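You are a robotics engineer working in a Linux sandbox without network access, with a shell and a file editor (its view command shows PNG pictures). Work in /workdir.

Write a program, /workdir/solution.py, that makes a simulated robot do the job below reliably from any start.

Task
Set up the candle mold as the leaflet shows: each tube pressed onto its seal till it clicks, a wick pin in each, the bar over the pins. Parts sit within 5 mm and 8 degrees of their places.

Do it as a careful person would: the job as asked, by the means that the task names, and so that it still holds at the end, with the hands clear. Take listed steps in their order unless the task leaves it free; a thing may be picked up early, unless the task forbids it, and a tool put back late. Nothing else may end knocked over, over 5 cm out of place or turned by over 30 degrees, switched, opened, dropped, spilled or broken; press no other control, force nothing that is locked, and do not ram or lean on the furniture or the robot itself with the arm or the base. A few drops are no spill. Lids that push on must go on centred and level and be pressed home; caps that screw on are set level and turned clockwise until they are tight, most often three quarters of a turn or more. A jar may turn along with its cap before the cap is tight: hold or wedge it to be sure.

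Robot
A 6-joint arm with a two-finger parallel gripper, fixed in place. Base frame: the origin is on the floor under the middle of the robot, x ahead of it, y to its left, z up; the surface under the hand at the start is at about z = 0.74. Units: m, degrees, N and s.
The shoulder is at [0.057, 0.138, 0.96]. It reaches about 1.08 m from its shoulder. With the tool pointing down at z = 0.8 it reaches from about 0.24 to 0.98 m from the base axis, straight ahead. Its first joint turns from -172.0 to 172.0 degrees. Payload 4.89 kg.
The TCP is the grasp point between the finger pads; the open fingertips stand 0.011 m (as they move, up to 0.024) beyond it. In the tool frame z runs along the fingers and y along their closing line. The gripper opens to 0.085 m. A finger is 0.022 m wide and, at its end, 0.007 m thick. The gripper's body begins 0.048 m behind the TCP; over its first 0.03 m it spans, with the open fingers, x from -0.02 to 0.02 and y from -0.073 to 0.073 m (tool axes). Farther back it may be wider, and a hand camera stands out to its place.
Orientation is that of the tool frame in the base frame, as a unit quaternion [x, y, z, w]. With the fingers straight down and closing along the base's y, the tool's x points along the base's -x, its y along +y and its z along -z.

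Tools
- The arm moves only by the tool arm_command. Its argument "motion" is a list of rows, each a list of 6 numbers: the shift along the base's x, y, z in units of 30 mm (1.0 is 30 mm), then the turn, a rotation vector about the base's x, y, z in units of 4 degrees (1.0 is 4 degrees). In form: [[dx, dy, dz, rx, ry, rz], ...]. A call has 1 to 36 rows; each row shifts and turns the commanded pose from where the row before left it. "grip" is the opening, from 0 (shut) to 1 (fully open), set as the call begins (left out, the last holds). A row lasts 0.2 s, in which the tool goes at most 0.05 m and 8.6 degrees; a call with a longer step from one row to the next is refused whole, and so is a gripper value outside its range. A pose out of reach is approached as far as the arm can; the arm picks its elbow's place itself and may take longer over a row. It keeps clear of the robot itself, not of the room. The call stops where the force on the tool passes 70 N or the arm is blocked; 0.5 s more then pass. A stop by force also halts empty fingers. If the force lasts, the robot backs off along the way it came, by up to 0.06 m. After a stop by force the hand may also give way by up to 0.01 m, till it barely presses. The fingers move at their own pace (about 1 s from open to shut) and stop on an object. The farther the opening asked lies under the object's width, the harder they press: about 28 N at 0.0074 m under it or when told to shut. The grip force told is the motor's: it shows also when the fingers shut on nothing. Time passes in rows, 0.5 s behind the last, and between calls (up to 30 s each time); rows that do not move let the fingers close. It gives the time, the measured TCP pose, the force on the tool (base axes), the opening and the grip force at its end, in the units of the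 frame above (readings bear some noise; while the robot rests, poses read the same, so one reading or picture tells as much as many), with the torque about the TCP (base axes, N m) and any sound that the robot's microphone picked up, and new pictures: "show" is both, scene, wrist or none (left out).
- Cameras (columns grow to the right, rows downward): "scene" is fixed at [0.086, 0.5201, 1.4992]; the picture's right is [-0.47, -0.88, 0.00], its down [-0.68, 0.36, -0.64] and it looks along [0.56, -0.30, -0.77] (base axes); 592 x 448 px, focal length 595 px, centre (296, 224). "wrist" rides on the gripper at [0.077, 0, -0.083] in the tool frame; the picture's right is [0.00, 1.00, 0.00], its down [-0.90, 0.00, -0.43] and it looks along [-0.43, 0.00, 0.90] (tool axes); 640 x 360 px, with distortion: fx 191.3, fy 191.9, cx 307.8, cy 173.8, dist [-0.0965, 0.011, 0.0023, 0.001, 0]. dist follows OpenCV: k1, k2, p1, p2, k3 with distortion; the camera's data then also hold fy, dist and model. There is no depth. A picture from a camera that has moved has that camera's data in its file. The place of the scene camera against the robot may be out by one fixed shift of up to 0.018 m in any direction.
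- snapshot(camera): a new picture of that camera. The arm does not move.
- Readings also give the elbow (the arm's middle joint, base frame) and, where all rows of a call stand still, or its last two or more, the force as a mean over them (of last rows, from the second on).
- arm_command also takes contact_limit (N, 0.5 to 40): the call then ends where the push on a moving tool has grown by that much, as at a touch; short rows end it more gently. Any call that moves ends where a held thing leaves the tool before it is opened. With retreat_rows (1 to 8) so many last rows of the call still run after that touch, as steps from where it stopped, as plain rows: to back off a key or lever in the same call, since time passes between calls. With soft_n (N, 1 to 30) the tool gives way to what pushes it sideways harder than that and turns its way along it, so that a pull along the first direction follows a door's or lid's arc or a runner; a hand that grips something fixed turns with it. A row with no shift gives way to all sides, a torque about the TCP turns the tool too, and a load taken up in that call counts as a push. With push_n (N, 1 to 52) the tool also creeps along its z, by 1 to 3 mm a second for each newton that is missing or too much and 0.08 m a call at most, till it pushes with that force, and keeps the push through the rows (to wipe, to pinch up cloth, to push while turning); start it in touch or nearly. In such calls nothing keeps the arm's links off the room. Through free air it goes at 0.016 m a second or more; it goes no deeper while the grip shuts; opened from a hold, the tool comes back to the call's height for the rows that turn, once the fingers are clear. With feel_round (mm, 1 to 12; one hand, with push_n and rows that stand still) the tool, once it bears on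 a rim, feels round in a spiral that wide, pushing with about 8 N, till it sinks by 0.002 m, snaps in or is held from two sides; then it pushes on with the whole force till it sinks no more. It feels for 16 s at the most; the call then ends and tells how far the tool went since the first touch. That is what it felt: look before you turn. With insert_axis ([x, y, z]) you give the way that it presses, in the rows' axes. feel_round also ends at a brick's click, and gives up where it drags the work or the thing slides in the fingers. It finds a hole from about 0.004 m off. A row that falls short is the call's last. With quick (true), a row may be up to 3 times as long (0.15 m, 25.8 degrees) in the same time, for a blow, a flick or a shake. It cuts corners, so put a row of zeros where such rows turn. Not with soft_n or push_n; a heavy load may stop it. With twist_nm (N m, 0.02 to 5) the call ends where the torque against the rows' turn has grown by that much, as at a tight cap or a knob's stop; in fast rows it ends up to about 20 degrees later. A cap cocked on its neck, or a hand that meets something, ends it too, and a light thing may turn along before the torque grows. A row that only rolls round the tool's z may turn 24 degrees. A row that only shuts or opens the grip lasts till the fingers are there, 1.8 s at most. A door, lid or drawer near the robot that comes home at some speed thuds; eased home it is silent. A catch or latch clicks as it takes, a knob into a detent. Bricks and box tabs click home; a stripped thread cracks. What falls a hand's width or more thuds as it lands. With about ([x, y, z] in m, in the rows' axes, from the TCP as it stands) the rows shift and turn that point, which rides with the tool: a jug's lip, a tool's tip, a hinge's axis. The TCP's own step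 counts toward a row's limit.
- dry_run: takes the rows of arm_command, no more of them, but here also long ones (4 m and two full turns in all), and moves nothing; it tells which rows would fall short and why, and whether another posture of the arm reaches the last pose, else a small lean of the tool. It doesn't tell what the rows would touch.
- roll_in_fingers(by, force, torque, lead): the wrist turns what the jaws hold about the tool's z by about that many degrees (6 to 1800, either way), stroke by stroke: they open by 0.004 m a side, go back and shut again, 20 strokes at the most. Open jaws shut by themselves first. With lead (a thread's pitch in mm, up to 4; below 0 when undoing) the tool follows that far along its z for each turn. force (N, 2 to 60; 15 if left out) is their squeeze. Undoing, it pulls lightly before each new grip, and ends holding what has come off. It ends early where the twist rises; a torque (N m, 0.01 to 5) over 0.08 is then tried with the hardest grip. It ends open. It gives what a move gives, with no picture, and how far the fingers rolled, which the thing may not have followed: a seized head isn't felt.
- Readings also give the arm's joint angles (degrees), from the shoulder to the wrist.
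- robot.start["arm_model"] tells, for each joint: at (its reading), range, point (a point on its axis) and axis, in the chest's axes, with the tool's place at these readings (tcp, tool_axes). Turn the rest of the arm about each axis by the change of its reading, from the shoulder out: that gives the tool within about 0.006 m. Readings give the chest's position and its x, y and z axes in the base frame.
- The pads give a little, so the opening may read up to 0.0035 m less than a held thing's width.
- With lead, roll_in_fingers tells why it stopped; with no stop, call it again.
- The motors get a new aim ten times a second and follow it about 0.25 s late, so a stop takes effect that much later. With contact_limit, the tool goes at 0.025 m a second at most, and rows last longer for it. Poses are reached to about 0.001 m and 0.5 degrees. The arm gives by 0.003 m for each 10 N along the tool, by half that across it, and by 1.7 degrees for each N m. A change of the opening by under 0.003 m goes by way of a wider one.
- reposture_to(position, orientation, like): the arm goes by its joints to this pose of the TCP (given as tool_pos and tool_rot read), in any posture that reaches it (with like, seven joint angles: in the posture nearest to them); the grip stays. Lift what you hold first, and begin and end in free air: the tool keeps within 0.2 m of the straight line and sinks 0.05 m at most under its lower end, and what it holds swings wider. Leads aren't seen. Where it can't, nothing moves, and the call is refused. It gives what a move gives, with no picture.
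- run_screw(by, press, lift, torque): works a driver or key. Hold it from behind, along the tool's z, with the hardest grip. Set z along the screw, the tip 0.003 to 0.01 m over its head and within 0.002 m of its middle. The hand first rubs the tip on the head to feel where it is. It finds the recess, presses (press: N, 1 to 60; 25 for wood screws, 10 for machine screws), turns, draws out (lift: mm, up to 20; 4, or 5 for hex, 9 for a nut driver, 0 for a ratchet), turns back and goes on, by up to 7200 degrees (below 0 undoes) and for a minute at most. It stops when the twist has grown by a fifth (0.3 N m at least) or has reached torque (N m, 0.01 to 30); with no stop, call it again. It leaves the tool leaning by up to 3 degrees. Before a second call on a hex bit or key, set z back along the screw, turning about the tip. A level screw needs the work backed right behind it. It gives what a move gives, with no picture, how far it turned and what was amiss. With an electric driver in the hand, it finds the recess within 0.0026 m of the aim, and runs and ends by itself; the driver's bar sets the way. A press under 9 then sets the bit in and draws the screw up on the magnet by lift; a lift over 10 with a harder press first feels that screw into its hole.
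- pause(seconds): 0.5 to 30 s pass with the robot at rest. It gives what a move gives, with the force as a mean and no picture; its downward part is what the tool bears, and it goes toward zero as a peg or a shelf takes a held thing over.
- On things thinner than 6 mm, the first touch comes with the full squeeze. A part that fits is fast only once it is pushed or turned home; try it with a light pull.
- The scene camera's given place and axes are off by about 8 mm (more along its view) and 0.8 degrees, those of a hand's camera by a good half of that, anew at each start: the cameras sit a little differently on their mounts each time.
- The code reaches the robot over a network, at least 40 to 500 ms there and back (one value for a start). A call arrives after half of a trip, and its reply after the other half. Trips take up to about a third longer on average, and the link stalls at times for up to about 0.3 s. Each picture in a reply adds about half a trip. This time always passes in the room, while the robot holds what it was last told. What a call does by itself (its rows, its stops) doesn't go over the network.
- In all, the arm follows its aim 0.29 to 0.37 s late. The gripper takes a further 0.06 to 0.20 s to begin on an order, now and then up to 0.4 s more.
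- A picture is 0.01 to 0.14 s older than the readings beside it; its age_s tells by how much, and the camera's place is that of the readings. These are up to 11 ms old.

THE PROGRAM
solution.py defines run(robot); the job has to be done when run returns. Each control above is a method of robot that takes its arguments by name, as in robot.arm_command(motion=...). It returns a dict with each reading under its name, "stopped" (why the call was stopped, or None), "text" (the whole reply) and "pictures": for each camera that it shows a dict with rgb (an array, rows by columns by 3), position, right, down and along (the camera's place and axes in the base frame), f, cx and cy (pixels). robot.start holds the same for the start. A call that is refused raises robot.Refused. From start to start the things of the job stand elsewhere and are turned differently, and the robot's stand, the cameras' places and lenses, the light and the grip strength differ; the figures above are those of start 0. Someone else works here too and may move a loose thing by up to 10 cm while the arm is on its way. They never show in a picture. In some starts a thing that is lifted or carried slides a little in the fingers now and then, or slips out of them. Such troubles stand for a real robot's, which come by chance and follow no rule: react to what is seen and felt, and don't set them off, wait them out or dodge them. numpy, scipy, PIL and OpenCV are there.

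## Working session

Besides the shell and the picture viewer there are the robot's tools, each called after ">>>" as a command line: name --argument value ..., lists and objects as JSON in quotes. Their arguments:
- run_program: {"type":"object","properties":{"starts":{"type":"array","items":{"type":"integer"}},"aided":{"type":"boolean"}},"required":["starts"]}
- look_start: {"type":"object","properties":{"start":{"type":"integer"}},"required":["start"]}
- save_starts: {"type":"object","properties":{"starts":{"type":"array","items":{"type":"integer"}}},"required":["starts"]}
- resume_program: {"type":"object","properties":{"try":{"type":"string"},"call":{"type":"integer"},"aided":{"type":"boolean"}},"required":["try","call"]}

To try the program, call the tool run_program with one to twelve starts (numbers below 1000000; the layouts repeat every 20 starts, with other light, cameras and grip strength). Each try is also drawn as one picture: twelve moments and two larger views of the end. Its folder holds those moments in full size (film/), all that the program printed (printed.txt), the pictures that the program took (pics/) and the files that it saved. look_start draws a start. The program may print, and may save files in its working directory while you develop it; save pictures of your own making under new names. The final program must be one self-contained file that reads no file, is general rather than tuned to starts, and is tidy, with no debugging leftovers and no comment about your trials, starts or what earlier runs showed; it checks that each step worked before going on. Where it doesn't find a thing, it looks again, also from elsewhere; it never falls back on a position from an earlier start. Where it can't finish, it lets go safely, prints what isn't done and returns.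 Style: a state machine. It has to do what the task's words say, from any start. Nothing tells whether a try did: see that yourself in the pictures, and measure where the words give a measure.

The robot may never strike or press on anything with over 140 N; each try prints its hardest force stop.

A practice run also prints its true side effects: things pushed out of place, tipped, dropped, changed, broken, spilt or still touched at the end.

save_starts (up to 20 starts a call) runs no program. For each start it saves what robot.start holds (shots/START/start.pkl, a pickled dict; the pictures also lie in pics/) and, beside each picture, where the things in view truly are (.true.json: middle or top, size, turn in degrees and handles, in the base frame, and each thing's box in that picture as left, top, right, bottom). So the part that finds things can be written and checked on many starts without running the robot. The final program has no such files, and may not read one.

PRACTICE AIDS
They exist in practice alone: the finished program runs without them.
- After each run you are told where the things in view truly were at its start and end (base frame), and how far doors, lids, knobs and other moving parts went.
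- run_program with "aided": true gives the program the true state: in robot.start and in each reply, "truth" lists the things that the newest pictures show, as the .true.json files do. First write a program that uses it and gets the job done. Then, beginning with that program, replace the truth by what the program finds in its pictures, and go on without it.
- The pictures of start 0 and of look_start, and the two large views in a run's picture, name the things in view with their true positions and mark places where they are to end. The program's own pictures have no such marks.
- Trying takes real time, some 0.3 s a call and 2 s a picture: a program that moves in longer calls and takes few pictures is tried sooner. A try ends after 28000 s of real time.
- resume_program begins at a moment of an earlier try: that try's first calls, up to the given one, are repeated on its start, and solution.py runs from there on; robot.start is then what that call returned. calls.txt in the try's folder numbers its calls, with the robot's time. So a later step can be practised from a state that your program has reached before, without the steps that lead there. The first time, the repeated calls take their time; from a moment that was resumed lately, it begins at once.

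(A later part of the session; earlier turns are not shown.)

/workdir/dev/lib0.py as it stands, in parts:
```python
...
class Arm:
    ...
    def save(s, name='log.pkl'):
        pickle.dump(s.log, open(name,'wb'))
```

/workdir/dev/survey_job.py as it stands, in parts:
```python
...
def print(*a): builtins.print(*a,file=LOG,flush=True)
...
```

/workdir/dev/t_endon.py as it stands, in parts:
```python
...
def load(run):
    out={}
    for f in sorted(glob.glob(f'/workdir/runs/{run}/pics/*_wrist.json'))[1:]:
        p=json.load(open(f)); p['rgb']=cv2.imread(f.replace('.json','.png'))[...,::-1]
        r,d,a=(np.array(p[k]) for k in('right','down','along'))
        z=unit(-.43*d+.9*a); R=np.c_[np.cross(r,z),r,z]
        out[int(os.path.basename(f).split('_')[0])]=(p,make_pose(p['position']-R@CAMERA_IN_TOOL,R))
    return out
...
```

```bash
cd /workdir && sed -n 1005,1701p solution.py
```

```text
        return View(self.reply["pictures"]["wrist"], self.correction, self.pose, self.opening)


# ---------------------------------------------------------------- the job

WORK_AREA, FALL_AREA, FAR_EDGE = (0.46, 0.34), (0.39, 0.36), 0.29
FINGER_PLAY = 0.018
SLIDE_ALLOWANCE = 0.02
DRAG_LENGTHS, DRAG_FORCE = (0.025, 0.05), 5
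RIM_OPENING, RIM_FORCES = 0.030, (8, 10, 12, 16)
TRIES = 8
SEARCH_ROUNDS = 5
LOOKS_BEFORE_GRIP = 3


class State(enum.Enum):
    FIND_BASE = enum.auto()
    CALIBRATE = enum.auto()
    CHOOSE = enum.auto()
    SEARCH = enum.auto()
    APPROACH = enum.auto()
    GRIP = enum.auto()
    CARRY = enum.auto()
    SEAT = enum.auto()
    PUT_DOWN = enum.auto()
    RELEASE = enum.auto()
    DRAG = enum.auto()
    PRESS = enum.auto()
    RECOVER = enum.auto()
    INSPECT = enum.auto()
    GIVE_UP = enum.auto()
    END = enum.auto()


@dataclass(eq=False)
class Step(Part):
    """A part in the place where it is to go. lead_in: how far above that it is clear of what it goes on or in.

    stage: 0 for tubes, 1 for pins, 2 for the bar, None for a rest on the table.
    """
    words: str = ""
    stage: int = None
    lead_in: float = 0.0
    done: bool = False
    tries: int = 0


def grip_over(point, depth, width, yaw, pitch):
    """The tool pose whose fingertips reach this deep past a point when shut to this width."""
    fingers = tool_pose(np.zeros(3), yaw, pitch)[:3, :3]
    return make_pose(point - fingers[:, 2] * (finger_reach(width) - depth), fingers)


def tips_on(point, opening, yaw, pitch):
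    """The tool pose that has the lowest edge of its fingertips level with a point, and centred on it."""
    tool = grip_over(point, 0, opening, yaw, pitch)
    return shifted(tool, tool[:3, 0] * FINGER_WIDTH / 2 * np.sign(pitch))


def grips_for(part):
    """Tool poses in a part's frame that grip it, each with a cost: from its top, or if it lies, from its side."""
    kind = part.kind
    for pitch in (0, 12, -12, 24, -24, 36, -36):
        if kind is not WICK_BAR:
            yield abs(pitch) / 24, tool_pose(UP * (kind.height - (0.005 if kind is PIN else 0.010)), 0, pitch)
        elif pitch > -30:
            height = 0.003 + 0.011 * abs(np.sin(np.radians(pitch)))
            for along in (0, 0.04, -0.04, 0.085, -0.085):
                yield abs(pitch) / 12 + abs(along) / 0.04, grip_over([along, 0, height], 0, kind.width, 0, pitch)
    if part.fallen and kind is not WICK_BAR:
        shares = (0.21, 0.35, 0.55, 0.78) if kind is PIN else (0.45, 0.35, 0.55, 0.78)
        depths = (0.006, 0.004, 0.002) if kind is PIN else (0.012, 0.008, 0.004)
        pitches, yaws = (45, 57, 70, 90, 115, -45, -57, -70, -90, -115), (0, 30) if kind.period == 60 else (0,)
        for pitch, share, depth, yaw in itertools.product(pitches, shares, depths, yaws):
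            cost = 2 + abs(pitch - 57) / 30 + 3 * abs(share - shares[0]) + depths.index(depth) + yaw / 30
            yield cost, grip_over(UP * share * kind.height, depth, kind.width, yaw, pitch)


def touches_for(part, direction):
    """Tool poses with the shut fingertips on top of a lying part, to draw it this way, each with a cost.

    A pin that leans foot up is touched at its foot. The bar is hooked behind its middle; if it stands on its edge,
    it is pressed ahead of that, which lays it down.
    """
    top = part.middle + UP * min(part.kind.width, part.kind.height) / 2
    spots, pitches = [top], (0, 15, -15, 30, -30)
    if part.kind is PIN and tilt_of(part.pose) > 125:
        spots = [part.pose[:3, 3]]
    elif part.kind is WICK_BAR:
        leads, pitches = (0.005,) if abs(tilt_of(part.pose) - 90) < 15 else (-0.008, 0), pitches[1:]
        spots = [top + lead * direction + along * SEAL_PITCH * part.pose[:3, 0]
                 for lead in leads for along in (0, 0.5, -0.5)]
    for (rank, spot), yaw, pitch in itertools.product(enumerate(spots), range(0, 360, 15), pitches):
        tool = tips_on(spot, 0, yaw, pitch)
        yield rank + abs(pitch) / 30 + 3 * abs(tool[:3, 1] @ direction), tool


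def crowding(room):
    return np.where(room > 0.002, (np.maximum(0.022 - room, 0) / 0.006) ** 2, np.inf)


class Job:
    """The state machine. Each state is a method that returns the next state."""

    def __init__(self, robot):
        self.robot, self.arm, self.kinematics = robot, Arm(robot), Kinematics(robot.start)
        self.base, self.views = None, []
        self.fixed, self.hubs = [slab(TABLE_Z + LEAFLET[2])], []
        self.steps, self.loose = [], []
        self.step = self.part = self.hold = self.goal = self.last_seen = self.doubted = None
        self.carrying = False
        self.searches = self.setbacks = self.presses = self.sounds_before = 0

    def run(self):
        state = State.FIND_BASE
        while state is not State.END:
            try:
                state = getattr(self, state.name.lower())()
            except self.robot.Refused as refusal:
                self.setbacks += 1
                print(f"The robot refused a call: {refusal}")
                state = State.END if state is State.GIVE_UP else State.RECOVER if self.steps else State.GIVE_UP

    # ------------------------------------------------------------ moving and looking

    def known(self):
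        return self.loose + [step for step in self.steps if step.done]

    def obstacles(self, without=()):
        return self.fixed + [prism for part in self.known() if part not in without for prism in prisms_of(part)]

    def airspace(self):
        """The room for the empty, open hand above all parts, wherever they may have been moved or have fallen."""
        obstacles = self.obstacles() + [slab(TABLE_Z + PIN_HEIGHT)]
        if self.missing():
            obstacles.append(Prism(self.base, rectangle(*PLATE[:2], 0), PLATE[2] + TUBE_HEIGHT + PIN_HEIGHT))
        return Space(self.kinematics, obstacles, FULL_OPENING)

    def fly(self, goal):
        way = self.airspace().route(self.arm.aim, goal, self.hubs)
        return way is not None and self.arm.follow(way, grip=1.0)

    def backed_off(self, tool, space, room):
        """The nearest pose on the way out from a tool pose that has this much room, else the roomiest."""
        poses = [shifted(tool, way_out(tool) * length) for length in np.arange(0, 0.25, 0.004)]
        return poses[np.minimum(space.room(poses), room).argmax()]

    def above(self, tool, height, opening):
        """The nearest pose on the way out from a tool pose with the whole hand above a height."""
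        return self.backed_off(tool, Space(self.kinematics, [slab(height)], opening), 0)

    def hover_over(self, tool):
        return self.backed_off(tool, self.airspace(), 0.022)

    def come_down(self, tool, opening, part):
        """Sets the fingers, and goes toward a tool pose till they are just above a part."""
        self.arm.grip(opening)
        over = self.above(tool, max(prism.corners[:, 2].max() for prism in prisms_of(part)) + 0.01, opening)
        return self.arm.follow(glide(self.arm.aim, over, stride=0.015)) and self.arm.settle(over, 0.001)

    def rise(self):
        """Draws the hand back till it is higher than the finished mold."""
        top = self.above(self.arm.aim, self.base[2, 3] + PLATE[2] + SEAL_HEIGHT + PIN_HEIGHT + 0.018, self.arm.opening)
        for _ in range(2):
            if self.arm.follow(glide(self.arm.aim, top, stride=0.015)):
                break

    def look_at(self, point, height, yaw, pitch=0.0):
        """A picture of a point from about this height above it, as a list that is empty where there is no way."""
        rotation = tool_pose(np.zeros(3), yaw, pitch)[:3, :3]
        sight = rotation @ [-0.2, 0, 1]
        best = point + sight * height / sight[2] - rotation @ CAMERA_IN_TOOL
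        shifts = np.arange(-0.24, 0.25, 0.04)
        offers = sorted(itertools.product(shifts, shifts, (0, 0.03, 0.06, 0.12), (0, -25, 25)),
                        key=lambda offer: np.linalg.norm(np.multiply(offer, (1, 1, 2, 0.002))))
        space = self.airspace()
        poses = (tool_pose(best + offer[:3], yaw + offer[3], pitch) for offer in offers)
        for pose in itertools.islice((pose for pose in poses if space.room(pose)[0] > 0.025), 3):
            if self.fly(pose):
                return [self.arm.look()]
        return []

    def bearing(self, point):
        """The tool's yaw over a point that leaves the last joint in the middle of its range."""
        return self.kinematics.solve(tool_pose(point, 0))[1][0]

    def look_round(self, point, sides=((-125, 0), (-75, 20), (-25, -20), (25, 20), (75, -20), (125, 0))):
        """Close pictures of a point from several sides, each given as the tool's turn and pitch."""
        yaw = self.bearing(point)
        return [view for about, pitch in sides for view in self.look_at(point, 0.25, yaw + about, pitch)]

    def overview(self, places, height, about=0.0):
        """Pictures of places in the base's frame, with their long side along the base."""
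        yaw = self.bearing(self.base[:3, 3])
        yaw += wrap(yaw_of(self.base) + 90 - yaw, 180) + about
        return [view for x, y in places for view in self.look_at(apply(self.base, [x, y, 0]), height, yaw)]

    # ------------------------------------------------------------ what is where

    def mark_leaflet(self, slack):
        """Takes the leaflet, the base, and the leaflet's row outside the work area as the fixed obstacles."""
        leaflet = find_leaflet(self.views, self.base)
        if leaflet is None:
            leaflet, slack = self.base @ upright([0, 0.12, 0]), 0.1
        half, row = LEAFLET[0] / 2 + slack, self.base @ upright([0, 0.15, 0])
        self.fixed = [leaflet_prism(leaflet, -half, half), leaflet_prism(row, -1, -0.48), leaflet_prism(row, 0.48, 1),
                      Prism(self.base, rectangle(PLATE[0] + 0.04, PLATE[1], 0), PLATE[2]),
                      Prism(self.base, rectangle(2 * SEAL_PITCH + SEAL_WIDTH, SEAL_WIDTH, PLATE[2]), SEAL_HEIGHT)]
        self.hubs = [apply(self.base, [x, -0.12, 0]) for x in (0, -0.15, 0.15)]

    def may_stand(self, pose):
        """Whether a loose part can stand here: off the base and the leaflet, and not at the table's far edge."""
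        return ((inverse(self.base) @ pose)[1, 3] < FAR_EDGE
                and all(prism.distance(apply(pose, [UP * 0.005]))[0] > 0.004 for prism in self.fixed))

    def due(self):
        """The steps of the first stage that is not finished."""
        waiting = [step for step in self.steps if not step.done]
        return [step for step in waiting if step.stage == waiting[0].stage]

    def seated(self):
        return [step for step in self.steps if step.stage == 0 and step.done]

    def popped(self):
        """Whether, by the sounds, a tube that was pressed home has come loose."""
        return self.arm.clicks < len(self.seated())

    def missing(self):
        """The kinds of which more are needed than are known to lie about."""
        needed = collections.Counter(step.kind for step in self.steps if not step.done)
        return list(needed - collections.Counter(part.kind for part in self.loose))

    def forget(self, parts):
        self.loose = [part for part in self.loose if part not in parts]

    def notice(self, views, centre, extent):
        """Finds the standing parts around a centre and brings the list of loose parts up to date. Gives those seen."""
        kinds = {step.kind: None for step in self.steps if not step.done}
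        frame = make_pose([*centre[:2], self.base[2, 3]], self.base[:3, :3])
        seen = find_standing(kinds, views, frame, extent, self.may_stand)
        self.forget([old for old in self.loose for part in seen if apart(old.pose, part.pose) < 0.02
                     and old.kind is not part.kind and old.kind in TUBES and part.kind in TUBES])
        unseen = list(self.loose)
        for part in sorted(seen, key=lambda part: min([apart(part.pose, old.pose) for old in self.loose], default=0)):
            alike = [old for old in unseen if old.kind is part.kind]
            old = min(alike, key=lambda old: apart(old.pose, part.pose), default=None)
            wanted = part.kind in self.missing()
            if old is not None and (not wanted or apart(old.pose, part.pose) < 0.03):
                old.pose, old.fallen = part.pose, False
                unseen.remove(old)
            elif wanted:
                self.loose.append(part)
        return [part for part in self.loose if part not in unseen]

    def is_in_place(self, step, views):
        """Whether the pictures show the step's part within 4 mm and 4 degrees of its place."""
        outline = pin_top_outline if step.kind is PIN else step.kind.outline
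        match = fit(outline, step.pose, views, (0.002, 0.002, 0, 0, 0, 4 if step.kind.period else 0), (4, 2.5, 1.5))
        return match.seen[0] > 0.3 and match.found[0] > 0.5 and are_alike(match.pose, step.pose, 0.004, 4)

    def unknown(self, parts):
        return [part for part in parts if all(np.linalg.norm(part.middle - old.middle) > 0.015 for old in self.known())]

    def notice_perched(self):
        """Finds a missing tube that stands on the base, and tells whether there was one."""
        parts = self.unknown(find_perched(self.missing(), self.views, self.base))
        self.loose += parts[:1]
        return bool(parts)

    def measure_all_round(self, part):
        """Measures a part that may lie in any way from close by on all sides, and tells whether that worked."""
        views = self.look_round(part.middle)
        match = fit_fallen(part.kind, part.pose, views) if len(views) > 2 else None
        sure = match is not None and is_sure_fallen(part.kind, match)
        if sure:
            part.pose, part.fallen = match.pose, True
        return sure

    def notice_fallen(self):
        """Finds a missing part in any pose, and tells whether there was one."""
        for part in self.unknown(find_fallen(self.missing(), self.views, self.base, FALL_AREA, self.obstacles()))[:2]:
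            if self.measure_all_round(part):
                if tilt_of(part.pose) < 2.5 and part.pose[2, 3] < self.base[2, 3] + 0.003:
                    part = Part(part.kind, at_height(upright(part.pose[:3, 3], yaw_of(part.pose)), self.base[2, 3]))
                self.loose.append(part)
                return True
        return False

    def rests_for(self, part):
        """Poses for a part on a bare place of the table nearby, well away from all else, the best first.

        It stands there; or it lies with its top toward the robot, for the hand to stand it up next; or it lies as now.
        """
        obstacles = self.obstacles([part])
        rim = trace(part.kind.loops[0][0], 0.01).points

        def cost(pose):
            gap = min(prism.distance(apply(pose, rim + UP * 0.012)).min() for prism in obstacles)
            pixels = [(view, view.project(apply(pose, rim * 1.3))) for view in self.views]
            bare = np.concatenate([is_table(view.colours(p))[view.shows(p)] for view, p in pixels] + [[False]]).mean()
< truncated lines 301-412 >
... it slides."""
        cost, tool = self.place_turn(self.part, step, inverse(self.hold))
        self.goal = tool @ self.hold
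        obstacles = self.obstacles([self.part]) + [slab(self.base[2, 3])]
        sagged = inverse(self.arm.aim) @ shifted(self.arm.aim @ self.hold, -UP * SLIDE_ALLOWANCE)
        for holds in ([self.hold, sagged], [self.hold]) if cost < np.inf else ():
            load = np.vstack([spheres_of(self.part.kind, hold) for hold in holds])
            space = Space(self.kinematics, obstacles, self.part.kind.width, load)
            way = space.route(self.arm.aim, shifted(tool, UP * (step.lead_in + 0.03)), self.hubs, 0.025)
            if way is not None:
                return self.arm.follow(way) and self.holding()
        return False

    def line_up(self, height, offset=np.zeros(3)):
        """Sets the held part this high above its goal."""
        return self.arm.settle(shifted(self.goal, UP * height + offset) @ inverse(self.hold))

    def height_left(self):
        return (self.arm.pose @ self.hold)[2, 3] - self.goal[2, 3]

    def lower(self, height):
        """Lowers the part toward this height above its goal, and tells whether it met something on the way."""
        return self.arm.sink(self.arm.aim[2, 3] + height - self.height_left())

    def clicked(self):
        """Whether a seal has clicked under the tube last gripped, and has not popped loose again."""
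        return len(self.arm.sounds) > self.sounds_before and self.arm.sounds[-1] != "pop"

    def press_on(self):
        """Presses a tube down till it clicks."""
        self.sounds_before = len(self.arm.sounds)
        for force in (12, 28):
            if not self.clicked() and self.holding():
                self.arm.creep(shifted(self.arm.aim, -UP * (self.height_left() + 0.012)), force)
        return self.clicked()

    def slide_home(self, offset):
        """Lowers a pin into its tube, or the bar onto the pins, till it rests. It may have slid in the fingers."""
        for height in (self.step.lead_in - 0.012, 0.005):
            if self.lower(height):
                break
            self.line_up(height, offset)
        else:
            self.lower(-0.012)
        return self.height_left() < self.step.lead_in - 0.024

    # ------------------------------------------------------------ states

    def find_base(self):
        """Gets the base into the hand camera's picture, from above everything on the table."""
        hint = find_base(View(self.robot.start["pictures"]["scene"]))
        self.arm.shift(UP * max(TABLE_Z + LEAFLET[2] + 0.045 - self.arm.pose[2, 3], 0))
        points = [] if hint is None else [hint[:3, 3]]
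        points += [turn(UP * angle) @ [0.65, 0, TABLE_Z] for angle in (0, 30, 60, 90, -30, -60, -90)]
        for point in points:
            for view in self.look_at(point, 0.40, self.bearing(point)):
                self.base = find_base(view)
                if self.base is not None:
                    self.views = [view]
                    return State.CALIBRATE
        return self.fail("the mold's base was not found")

    def calibrate(self):
        """Fits the base and the hand camera's true place to pictures from all round, then finds the parts in them."""
        self.views += self.overview([(-0.2, -0.03), (0.2, -0.03)], 0.40)
        self.mark_leaflet(0.06)
        self.views += self.look_round(self.base[:3, 3])
        match = fit(base_outline, self.base, self.views, (0.02, 0.02, 0.01, 0, 0, 5), (14, 10, 6, 4, 2, 1.5, 1.5),
                    camera_freedom=(0.006, 0.006, 0.006, 0.5, 0.5, 0.5))
        if match.found[:3].min() < 0.8 or len(self.views) < 6:
            self.setbacks += 1
            return State.FIND_BASE if self.setbacks < 3 else self.fail("the base's pictures do not agree")
        self.base, self.arm.correction, self.last_seen = match.pose, match.correction, match.pose[:3, 3]
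        self.mark_leaflet(0.004)
        seals = [self.base @ upright(seal_offset(shape) + UP * PLATE[2]) for shape in SHAPES]
        for tube, seal in zip(TUBES, seals):
            self.steps.append(Step(tube, seal, words=f"the {tube.name} on its seal", stage=0, lead_in=SEAL_HEIGHT))
        for tube, seal in zip(TUBES, seals):
            self.steps.append(Step(PIN, shifted(seal, UP * SEAL_HEIGHT), words=f"a wick pin in the {tube.name}",
                                   stage=1, lead_in=TUBE_HEIGHT - SEAL_HEIGHT))
        self.steps.append(Step(WICK_BAR, shifted(seals[1], UP * TUBE_HEIGHT), words="the bar over the pins",
                               stage=2, lead_in=SEAL_HEIGHT + PIN_HEIGHT - TUBE_HEIGHT))
        self.notice(self.views, self.base[:3, 3], WORK_AREA)
        return State.CHOOSE

    def choose(self):
        """Takes up the due step whose part is easiest to get at; else frees a fallen or hemmed-in part."""
        due = self.due()
        fallen = [part for part in self.loose if part.fallen]
        standing = [part for part in self.loose if not part.fallen]
        if self.setbacks > 4 * TRIES or due and all(step.tries >= TRIES for step in due):
            return self.fail("too many tries have failed")
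        if self.missing() and self.searches < SEARCH_ROUNDS:
            return State.SEARCH
        if self.popped() and self.presses < len(RIM_FORCES) and not fallen:
            return State.PRESS
        if not due:
            return State.INSPECT
        needed = [part for part in self.loose if part.kind in [step.kind for step in due]]
        gaps = {part: min([apart(part.pose, other.pose) for other in needed], default=1) for part in standing}
        hindering = sorted((part for part in standing if gaps[part] < 0.13), key=gaps.get)
        if (self.take_up(self.uses([part for part in fallen if tilt_of(part.pose) < 20])) or self.clear_away(fallen)
                or self.take_up(self.uses(standing)) or self.clear_away(hindering)):
            return State.APPROACH
        for self.part in needed:
            if (self.part.fallen or self.part.kind is WICK_BAR) and self.plan_drag(self.part)[0] is not None:
                return State.DRAG
        if self.searches >= 2 * SEARCH_ROUNDS:
            return self.fail("no part for the next step was found that the hand can take")
        return State.SEARCH

    def search(self):
        """Looks for the parts again, each time from elsewhere: standing, in their places already, or fallen.

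        A part that turns up where a close picture did not show it standing may lean, and is measured all round.
        """
        rounds = (lambda: self.overview([(-0.2, -0.03), (0, -0.03), (0.2, -0.03)], 0.33),
                  lambda: self.look_round(self.last_seen),
                  lambda: self.overview([(0.25, 0.08), (0.2, -0.18), (-0.2, -0.18), (-0.25, 0.08)], 0.28, 180),
                  lambda: self.overview([(-0.3, 0), (-0.1, 0.06), (0.1, 0.06), (0.3, 0), (0, -0.22)], 0.26, 90),
                  lambda: self.look_round(self.base[:3, 3]))
        number = self.searches % SEARCH_ROUNDS
        self.searches += 1
        views = rounds[number]()
        self.views = self.views + views if number else views
        if views:
            self.notice(views, self.base[:3, 3], WORK_AREA)
        for step in self.due() if number and views else ():
            if step.kind in self.missing() and (step.stage or step is self.step and self.clicked()):
                step.done = self.is_in_place(step, views)
        while number and self.missing() and (self.notice_perched() or self.notice_fallen()):
            continue
        for part in self.loose:
            if self.doubted is not None and not part.fallen and apart(part.pose, self.doubted) < 0.01:
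                self.doubted = None
                self.measure_all_round(part)
        return State.CHOOSE

    def approach(self):
        """Comes over the part and makes sure that it and its neighbours still stand where they were seen."""
        for looks in range(LOOKS_BEFORE_GRIP + 1):
            tool = self.plan(self.part, self.step)[1]
            if tool is None:
                return State.CHOOSE
            hover = self.hover_over(tool)
            unchanged = looks > 0 and are_alike(hover, self.arm.aim, 0.008, 8)
            if not (unchanged or self.fly(hover)):
                return State.RECOVER
            self.last_seen, self.hold = self.part.pose[:3, 3], inverse(tool) @ self.part.pose
            if unchanged or self.part.fallen or looks == LOOKS_BEFORE_GRIP:
                break
            if self.part not in self.notice([self.arm.look()], self.last_seen, (0.2, 0.2)):
                self.forget([self.part])
                self.searches, self.doubted = 0, self.part.pose
                return State.CHOOSE
        return State.GRIP

    def grip(self):
        """Comes down round the part, looking at it on the way, shuts the fingers and lifts it a little."""
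        arm, part, grip = self.arm, self.part, inverse(self.hold)
        if not (self.come_down(part.pose @ grip, part.kind.width + FINGER_PLAY, part)
                and all(self.still_there() and move(part.pose @ grip) for move in (arm.creep, arm.settle))):
            self.doubted = part.pose
            return State.RECOVER
        arm.grip(0)
        self.carrying, self.searches, self.sounds_before = True, 0, len(arm.sounds)
        if not self.holding():
            return State.RECOVER
        self.still_there()
        self.hold = between_pads(part.kind, inverse(arm.pose) @ part.pose)
        if not (arm.shift(UP * 0.012, stride=0.006) and self.holding()):
            return State.RECOVER
        return State.PUT_DOWN if self.step.stage is None else State.CARRY

    def carry(self):
        """Looks how the part sits in the fingers and takes it over its place."""
        return State.SEAT if self.measure_hold() and self.bring_over(self.step) else State.RECOVER

    def seat(self):
        """Lines the part up by sight and sets it in by touch; where it lands too high, lifts it and tries beside."""
        lead_in = self.step.lead_in
        for attempt in range(6):
            offset = turn(UP * 90 * attempt) @ self.base[:3, 0] * (0.0015 if attempt > 1 else 0)
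            for height in (lead_in + 0.016, lead_in + 0.005):
                if not self.measure_hold() or tilt_of(self.arm.pose @ self.hold) > 15:
                    return State.RECOVER
                self.line_up(height, offset)
            seated = self.press_on() if self.step.stage == 0 else self.slide_home(offset)
            if not self.holding():
                break
            if seated:
                return State.RELEASE
            self.arm.shift(UP * (lead_in + 0.025 - self.height_left()))
        return State.RECOVER

    def put_down(self):
        """Sets the part on a bare place of the table; with no way there, lowers it where it is till it rests."""
        self.part.pose = self.arm.pose @ self.hold
        rests = [self.step] if self.step.stage is None else []
        for self.step in rests + self.rests_for(self.part):
            if not self.holding() or self.bring_over(self.step):
                break
        if self.holding():
            self.arm.sink(self.base[2, 3])
        return State.RELEASE if self.holding() else State.RECOVER

    def release(self):
        """Lets go, rises, and checks in a picture that the part is in its place."""
        self.let_go()
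        if self.step.stage is not None:
            self.step.done = self.is_in_place(self.step, [self.arm.look()])
        return State.CHOOSE

    def let_go(self):
        """Opens the fingers a little, rises, and no longer counts on where the part is."""
        if self.carrying:
            self.arm.grip(min(max(self.part.kind.width, self.arm.opening) + FINGER_PLAY, FULL_OPENING))
            self.last_seen = np.r_[self.arm.pose[:2, 3], self.base[2, 3]]
        self.carrying, self.searches = False, 0
        self.rise()
        self.forget([self.part])

    def drag(self):
        """Draws a lying part that the hand cannot get round into the open, with the shut fingertips on top of it."""
        tool, shift = self.plan_drag(self.part)
        self.last_seen = self.part.middle + shift
        if self.fly(self.hover_over(tool)) and self.come_down(tool, 0, self.part) and self.arm.sink(tool[2, 3] - 0.009):
            self.arm.bear(DRAG_FORCE, shift)
        return State.RECOVER

    def press(self):
        """Presses on the tubes' rims, the nearest first, till the loose one clicks; one that is off is set anew."""
        for step in sorted(self.seated(), key=lambda step: np.linalg.norm(step.pose[:3, 3] - self.last_seen)):
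            tool = self.plan_press(step)
            if not self.popped() or tool is None or not self.fly(self.hover_over(tool)):
                continue
            if self.steps[-1].done or self.is_in_place(step, [self.arm.look()]):
                if self.come_down(tool, RIM_OPENING, step):
                    self.arm.bear(RIM_FORCES[self.presses], soft_n=2)
                self.rise()
            else:
                self.searches, self.last_seen = 0, step.pose[:3, 3]
                for other in self.steps:
                    other.done = other.done and apart(other.pose, step.pose) > 0.01
        self.presses = self.presses + 1 if self.popped() else 0
        return State.CHOOSE

    def recover(self):
        """After a miss or a loss: sets down what the hand still holds, and has everything looked for anew."""
        self.setbacks += 1
        if self.part is not None and self.holding():
            return State.PUT_DOWN if self.setbacks <= 5 * TRIES else self.fail("the part cannot be set down")
        if self.part is not None:
            self.let_go()
        self.loose = []
        return State.CHOOSE

    def inspect(self):
        """Checks the finished mold from two sides, and leaves the hand well above it."""
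        middle = self.steps[-1].pose[:3, 3]
        views = self.look_round(middle, ((-40, 0), (40, 0)))
        for step in self.steps:
            if step.stage > 0 and views and not any(self.is_in_place(step, [view]) for view in views):
                step.done = False
        if not self.steps[-1].done:
            self.setbacks += 1
            return State.CHOOSE
        if self.popped():
            print("Not done: a tube has popped off its seal and was not heard to click again.")
        return self.fail("the last pictures do not show every pin") if self.due() else State.END

    def fail(self, reason):
        print(f"Stopped: {reason}.")
        return State.GIVE_UP

    def give_up(self):
        """Tells what is not done and leaves the hand empty and clear."""
        print("Not done:", "; ".join(step.words for step in self.steps if not step.done) or "the whole job")
        if self.part is not None and self.holding():
            self.arm.sink(self.base[2, 3])
            self.let_go()
        return State.END


def run(robot):
    Job(robot).run()
```

```bash
cd /workdir && cat > dev/heights.py <<'E'
import sys, glob, json, os
for d in sorted(glob.glob(f'runs/{sys.argv[1]}_*')):
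    fs = sorted(glob.glob(d+'/pics/*_wrist.json'))
    out=[]
    for f in fs:
        j=json.load(open(f)); out.append((os.path.basename(f)[:3], j['position']))
    print(d, len(fs))
    print('  ', ' '.join(f"{n}:{p[2]:.2f}" for n,p in out[10:]))
E
python dev/heights.py 039; cat runs/039_start24013/pics/004_wrist.json; cat dev/ends.py | head -40
```

```text
runs/039_start13009 68
   029:0.96 034:0.93 037:0.89 044:0.89 047:0.90 050:0.94 053:0.92 060:0.99 062:0.96 067:0.93 070:0.89 073:0.89 076:0.90 078:0.94 081:0.92 087:0.99 089:0.98 093:0.95 095:0.91 098:0.91 100:0.92 103:0.96 106:0.94 112:1.01 114:0.96 118:0.96 120:0.92 123:0.92 126:0.93 128:1.04 134:1.02 147:0.99 149:0.96 154:0.96 156:0.92 158:0.92 160:0.93 163:1.04 166:1.02 178:0.99 180:0.99 185:0.99 187:0.94 189:0.94 191:0.95 194:1.06 198:1.05 207:1.02 209:0.96 212:0.87 214:0.85 217:0.85 219:0.86 221:1.00 223:0.99 234:0.99 236:1.07 239:1.07
runs/039_start14017 68
   029:0.96 034:0.93 036:0.89 039:0.89 041:0.90 044:0.94 048:0.92 055:0.98 057:0.96 061:0.93 063:0.89 068:0.89 071:0.90 074:0.93 077:0.92 083:0.99 086:0.96 090:0.93 093:0.89 099:0.89 101:0.90 104:0.94 108:0.92 114:0.99 116:0.96 122:0.96 124:0.92 128:0.92 130:0.93 132:1.04 138:1.02 148:0.99 150:0.96 154:0.96 156:0.92 158:0.92 160:0.93 163:1.03 171:1.02 183:0.99 186:0.99 189:0.99 191:0.94 199:0.94 201:0.96 203:1.06 205:1.05 217:1.02 220:0.96 224:0.87 226:0.85 228:0.85 230:0.86 233:1.00 239:0.99 257:0.99 259:1.07 262:1.07
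runs/039_start15000 68
   029:0.96 035:0.93 038:0.89 041:0.89 044:0.90 047:0.94 049:0.92 056:0.99 058:0.96 062:0.93 065:0.89 071:0.89 073:0.90 076:0.94 078:0.93 084:0.98 087:0.96 091:0.93 094:0.89 096:0.89 099:0.90 101:0.94 105:0.92 111:0.98 113:0.96 116:0.96 119:0.92 123:0.92 126:0.93 128:1.04 131:1.02 143:0.99 145:0.96 149:0.96 152:0.92 154:0.92 156:0.93 159:1.04 161:1.02 173:0.99 175:0.96 180:0.96 182:0.92 185:0.92 187:0.93 190:1.04 193:1.02 204:0.99 206:0.96 210:0.87 213:0.85 215:0.85 217:0.86 219:1.00 224:0.99 245:0.99 247:1.07 249:1.07
runs/039_start16001 76
   029:0.96 034:0.93 036:0.89 040:0.89 043:0.90 046:0.94 049:0.92 056:0.98 058:0.96 062:0.93 064:0.89 068:0.88 070:0.90 073:0.93 076:0.92 083:0.99 085:0.96 089:0.93 091:0.89 096:0.89 098:0.90 101:0.94 104:0.92 110:0.99 112:0.96 117:0.96 119:0.92 121:0.92 124:0.93 128:1.04 131:1.02 141:0.99 143:0.96 148:0.96 150:0.92 154:0.92 157:0.93 159:1.04 161:1.02 173:0.99 176:0.96 180:0.96 182:0.92 185:0.92 188:0.93 190:1.04 192:1.02 209:0.99 212:0.96 216:0.87 218:0.85 221:0.85 223:0.86 228:1.07 230:1.07 233:1.07 235:0.96 238:0.87 240:0.85 244:0.85 246:0.86 248:1.00 250:0.99 261:0.99 263:1.07 265:1.07
runs/039_start17002 68
   029:0.96 034:0.93 037:0.89 046:0.89 049:0.90 052:0.93 055:0.92 065:0.99 068:0.96 072:0.93 074:0.89 078:0.89 080:0.90 083:0.94 087:0.92 094:0.98 097:0.96 101:0.93 104:0.89 107:0.89 110:0.90 112:0.94 117:0.92 127:0.99 129:0.96 133:0.96 135:0.92 138:0.92 141:0.93 143:1.04 145:1.03 163:0.99 165:0.96 171:0.96 173:0.92 179:0.92 182:0.93 184:1.04 186:1.02 197:0.99 199:0.96 204:0.96 206:0.92 212:0.92 215:0.93 217:1.04 220:1.02 234:0.99 236:0.96 241:0.87 243:0.85 246:0.85 248:0.86 251:1.00 253:0.99 275:0.99 277:1.07 279:1.07
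runs/039_start18006 69
   029:0.96 035:0.93 038:0.89 041:0.89 044:0.90 047:0.94 049:0.92 056:0.99 058:0.96 063:0.92 066:0.89 075:0.89 077:0.90 081:0.94 083:0.92 090:0.99 093:0.96 095:0.92 100:0.89 102:0.85 110:0.85 112:0.86 115:0.90 122:0.88 128:0.94 130:0.96 134:0.96 137:0.92 144:0.92 147:0.93 149:1.04 151:1.02 167:0.99 169:0.96 172:0.96 175:0.92 178:0.92 180:0.93 183:1.04 186:1.02 201:0.99 203:0.96 207:0.96 209:0.92 212:0.92 214:0.93 217:1.04 220:1.02 240:0.99 242:0.96 246:0.87 248:0.85 250:0.85 252:0.86 254:1.00 256:0.99 268:0.99 270:1.08 273:1.08
runs/039_start19008 68
   029:0.96 033:0.93 036:0.88 043:0.89 045:0.90 048:0.93 050:0.92 057:0.98 059:0.96 064:0.93 067:0.89 070:0.89 073:0.90 075:0.94 079:0.92 085:0.99 088:0.96 092:0.93 095:0.89 097:0.89 099:0.90 102:0.94 104:0.92 113:0.99 115:0.96 120:0.96 122:0.92 125:0.92 127:0.93 130:1.04 133:1.03 147:0.99 149:0.96 154:0.96 156:0.92 159:0.92 161:0.93 164:1.04 166:1.02 186:0.99 188:0.96 193:0.96 196:0.92 200:0.92 202:0.93 205:1.04 209:1.02 228:0.99 230:0.96 234:0.87 236:0.85 240:0.85 242:0.86 245:1.00 248:0.99 256:0.99 259:1.08 261:1.08
runs/039_start20011 68
   031:0.96 036:0.93 039:0.89 045:0.89 047:0.90 050:0.94 053:0.92 060:0.98 063:0.96 068:0.93 070:0.89 075:0.89 078:0.90 080:0.93 085:0.92 092:0.99 095:0.96 099:0.93 102:0.89 107:0.89 110:0.90 112:0.94 116:0.92 123:0.99 125:0.96 129:0.96 131:0.92 135:0.92 138:0.93 140:1.04 144:1.02 168:0.99 170:0.96 175:0.96 177:0.92 180:0.92 182:0.93 185:1.04 190:1.02 204:0.99 206:0.96 210:0.96 212:0.92 215:0.92 217:0.93 220:1.04 224:1.02 239:0.99 241:0.96 246:0.87 248:0.85 251:0.85 253:0.86 255:1.00 259:0.99 272:0.99 275:1.07 277:1.07
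runs/039_start21014 68
   029:0.96 034:0.93 037:0.89 042:0.89 044:0.90 047:0.94 053:0.92 060:0.99 063:0.96 067:0.93 069:0.89 073:0.89 075:0.90 078:0.94 082:0.92 088:0.98 091:0.96 094:0.92 097:0.89 101:0.89 103:0.90 106:0.94 110:0.92 117:0.99 119:0.96 122:0.96 125:0.92 129:0.92 131:0.93 134:1.04 137:1.02 154:0.99 156:0.96 161:0.96 163:0.92 165:0.92 167:0.93 170:1.04 178:1.02 190:0.99 193:0.96 198:0.96 200:0.92 207:0.92 209:0.93 211:1.04 215:1.02 236:0.99 238:0.96 241:0.87 244:0.85 246:0.85 248:0.86 250:1.00 254:0.99 270:0.99 273:1.07 275:1.07
runs/039_start22019 68
   029:0.96 034:0.92 037:0.89 039:0.89 042:0.90 045:0.94 048:0.92 057:0.99 060:0.96 065:0.93 067:0.89 072:0.89 074:0.90 077:0.94 085:0.92 098:0.98 101:0.96 104:0.93 107:0.89 113:0.88 116:0.90 118:0.93 122:0.92 130:0.98 132:0.96 135:0.96 138:0.92 141:0.92 143:0.93 146:1.04 148:1.02 165:0.99 168:0.96 171:0.96 173:0.92 177:0.92 179:0.93 181:1.04 185:1.02 204:0.99 206:0.96 211:0.96 213:0.92 222:0.92 225:0.93 227:1.04 230:1.02 248:0.99 250:0.96 254:0.87 256:0.85 258:0.85 260:0.86 262:1.00 266:0.99 275:0.99 277:1.07 280:1.07
runs/039_start23003 69
   031:0.96 035:0.92 038:0.89 043:0.89 045:0.90 048:0.94 051:0.92 063:0.99 065:0.96 069:0.93 071:0.89 077:0.89 080:0.90 083:0.94 086:0.92 093:0.99 096:0.96 105:0.96 110:0.92 112:0.88 114:0.88 117:0.90 119:0.93 127:0.92 133:0.98 135:0.96 140:0.96 142:0.92 145:0.92 148:0.93 150:1.04 154:1.02 166:0.99 168:0.96 171:0.96 174:0.92 177:0.92 179:0.93 182:1.04 189:1.02 199:0.99 201:0.96 204:0.96 207:0.92 215:0.92 217:0.93 220:1.04 224:1.02 237:0.99 239:0.96 245:0.87 247:0.85 255:0.85 257:0.86 260:1.00 262:0.99 280:0.99 282:1.07 284:1.07
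runs/039_start24013 80
   031:0.96 039:0.93 041:0.89 045:0.89 048:0.90 051:0.94 054:0.92 062:0.98 065:0.96 071:0.93 074:0.89 077:0.89 080:0.90 083:0.94 086:0.92 092:0.99 095:0.96 098:0.93 101:0.89 103:0.89 105:0.90 108:0.94 115:0.92 123:0.99 126:0.96 129:0.96 132:0.92 134:0.92 136:0.93 139:1.04 141:1.02 152:0.99 154:0.96 157:1.07 159:1.07 161:1.07 164:0.96 169:0.96 171:0.92 176:0.92 178:0.93 183:1.07 186:1.07 188:1.07 190:0.96 195:0.96 197:0.92 203:0.92 205:0.93 208:1.05 210:1.03 229:0.99 231:0.95 235:0.95 237:0.90 240:0.90 242:0.91 244:1.02 248:1.01 258:0.97 261:0.96 264:0.87 266:0.85 271:0.85 273:0.86 276:1.00 278:0.99 293:0.99 296:1.07 298:1.08
{"position": [0.6099, -0.3606, 1.1394], "right": [0.7076, 0.7067, -0.0004], "down": [0.6397, -0.6402, 0.4255], "along": [0.3004, -0.3012, -0.905], "f": 191.3, "cx": 307.8, "cy": 173.8, "fy": 191.9, "dist": [-0.0965, 0.011, 0.0023, 0.001, 0], "model": "radial", "age_s": 0.109}import sys,glob,os
for d in sorted(glob.glob(f'/workdir/runs/{sys.argv[1]}_*')):
    print(os.path.basename(d), os.listdir(d))
    break
```

```bash
cd /workdir && cat > dev/m039.py <<'E'
from PIL import Image, ImageDraw
items=[('039_start16001',n) for n in ('221','223','230','235')]+[('039_start24013',n) for n in ('154','159','164','176','178','186','190','298')]
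W=Image.new('RGB',(640*3,360*4))
for i,(d,n) in enumerate(items):
    im=Image.open(f'runs/{d}/pics/{n}_wrist.png').convert('RGB'); ImageDraw.Draw(im).text((5,5),d+' '+n,fill=(255,0,0))
    W.paste(im,(640*(i%3),360*(i//3)))
W.save('v/m039.png')
import glob
ds=sorted(glob.glob('runs/039_*'))
W=Image.new('RGB',(640*3,360*4))
for i,d in enumerate(ds):
    f=sorted(glob.glob(d+'/pics/*_wrist.png'))[-1]
    im=Image.open(f).convert('RGB').crop((160,50,480,230)).resize((640,360),Image.LANCZOS); ImageDraw.Draw(im).text((5,5),d,fill=(255,0,0))
    W.paste(im,(640*(i%3),360*(i//3)))
W.save('v/e039.png')
E
python dev/m039.py
```

```text
(no output)
```

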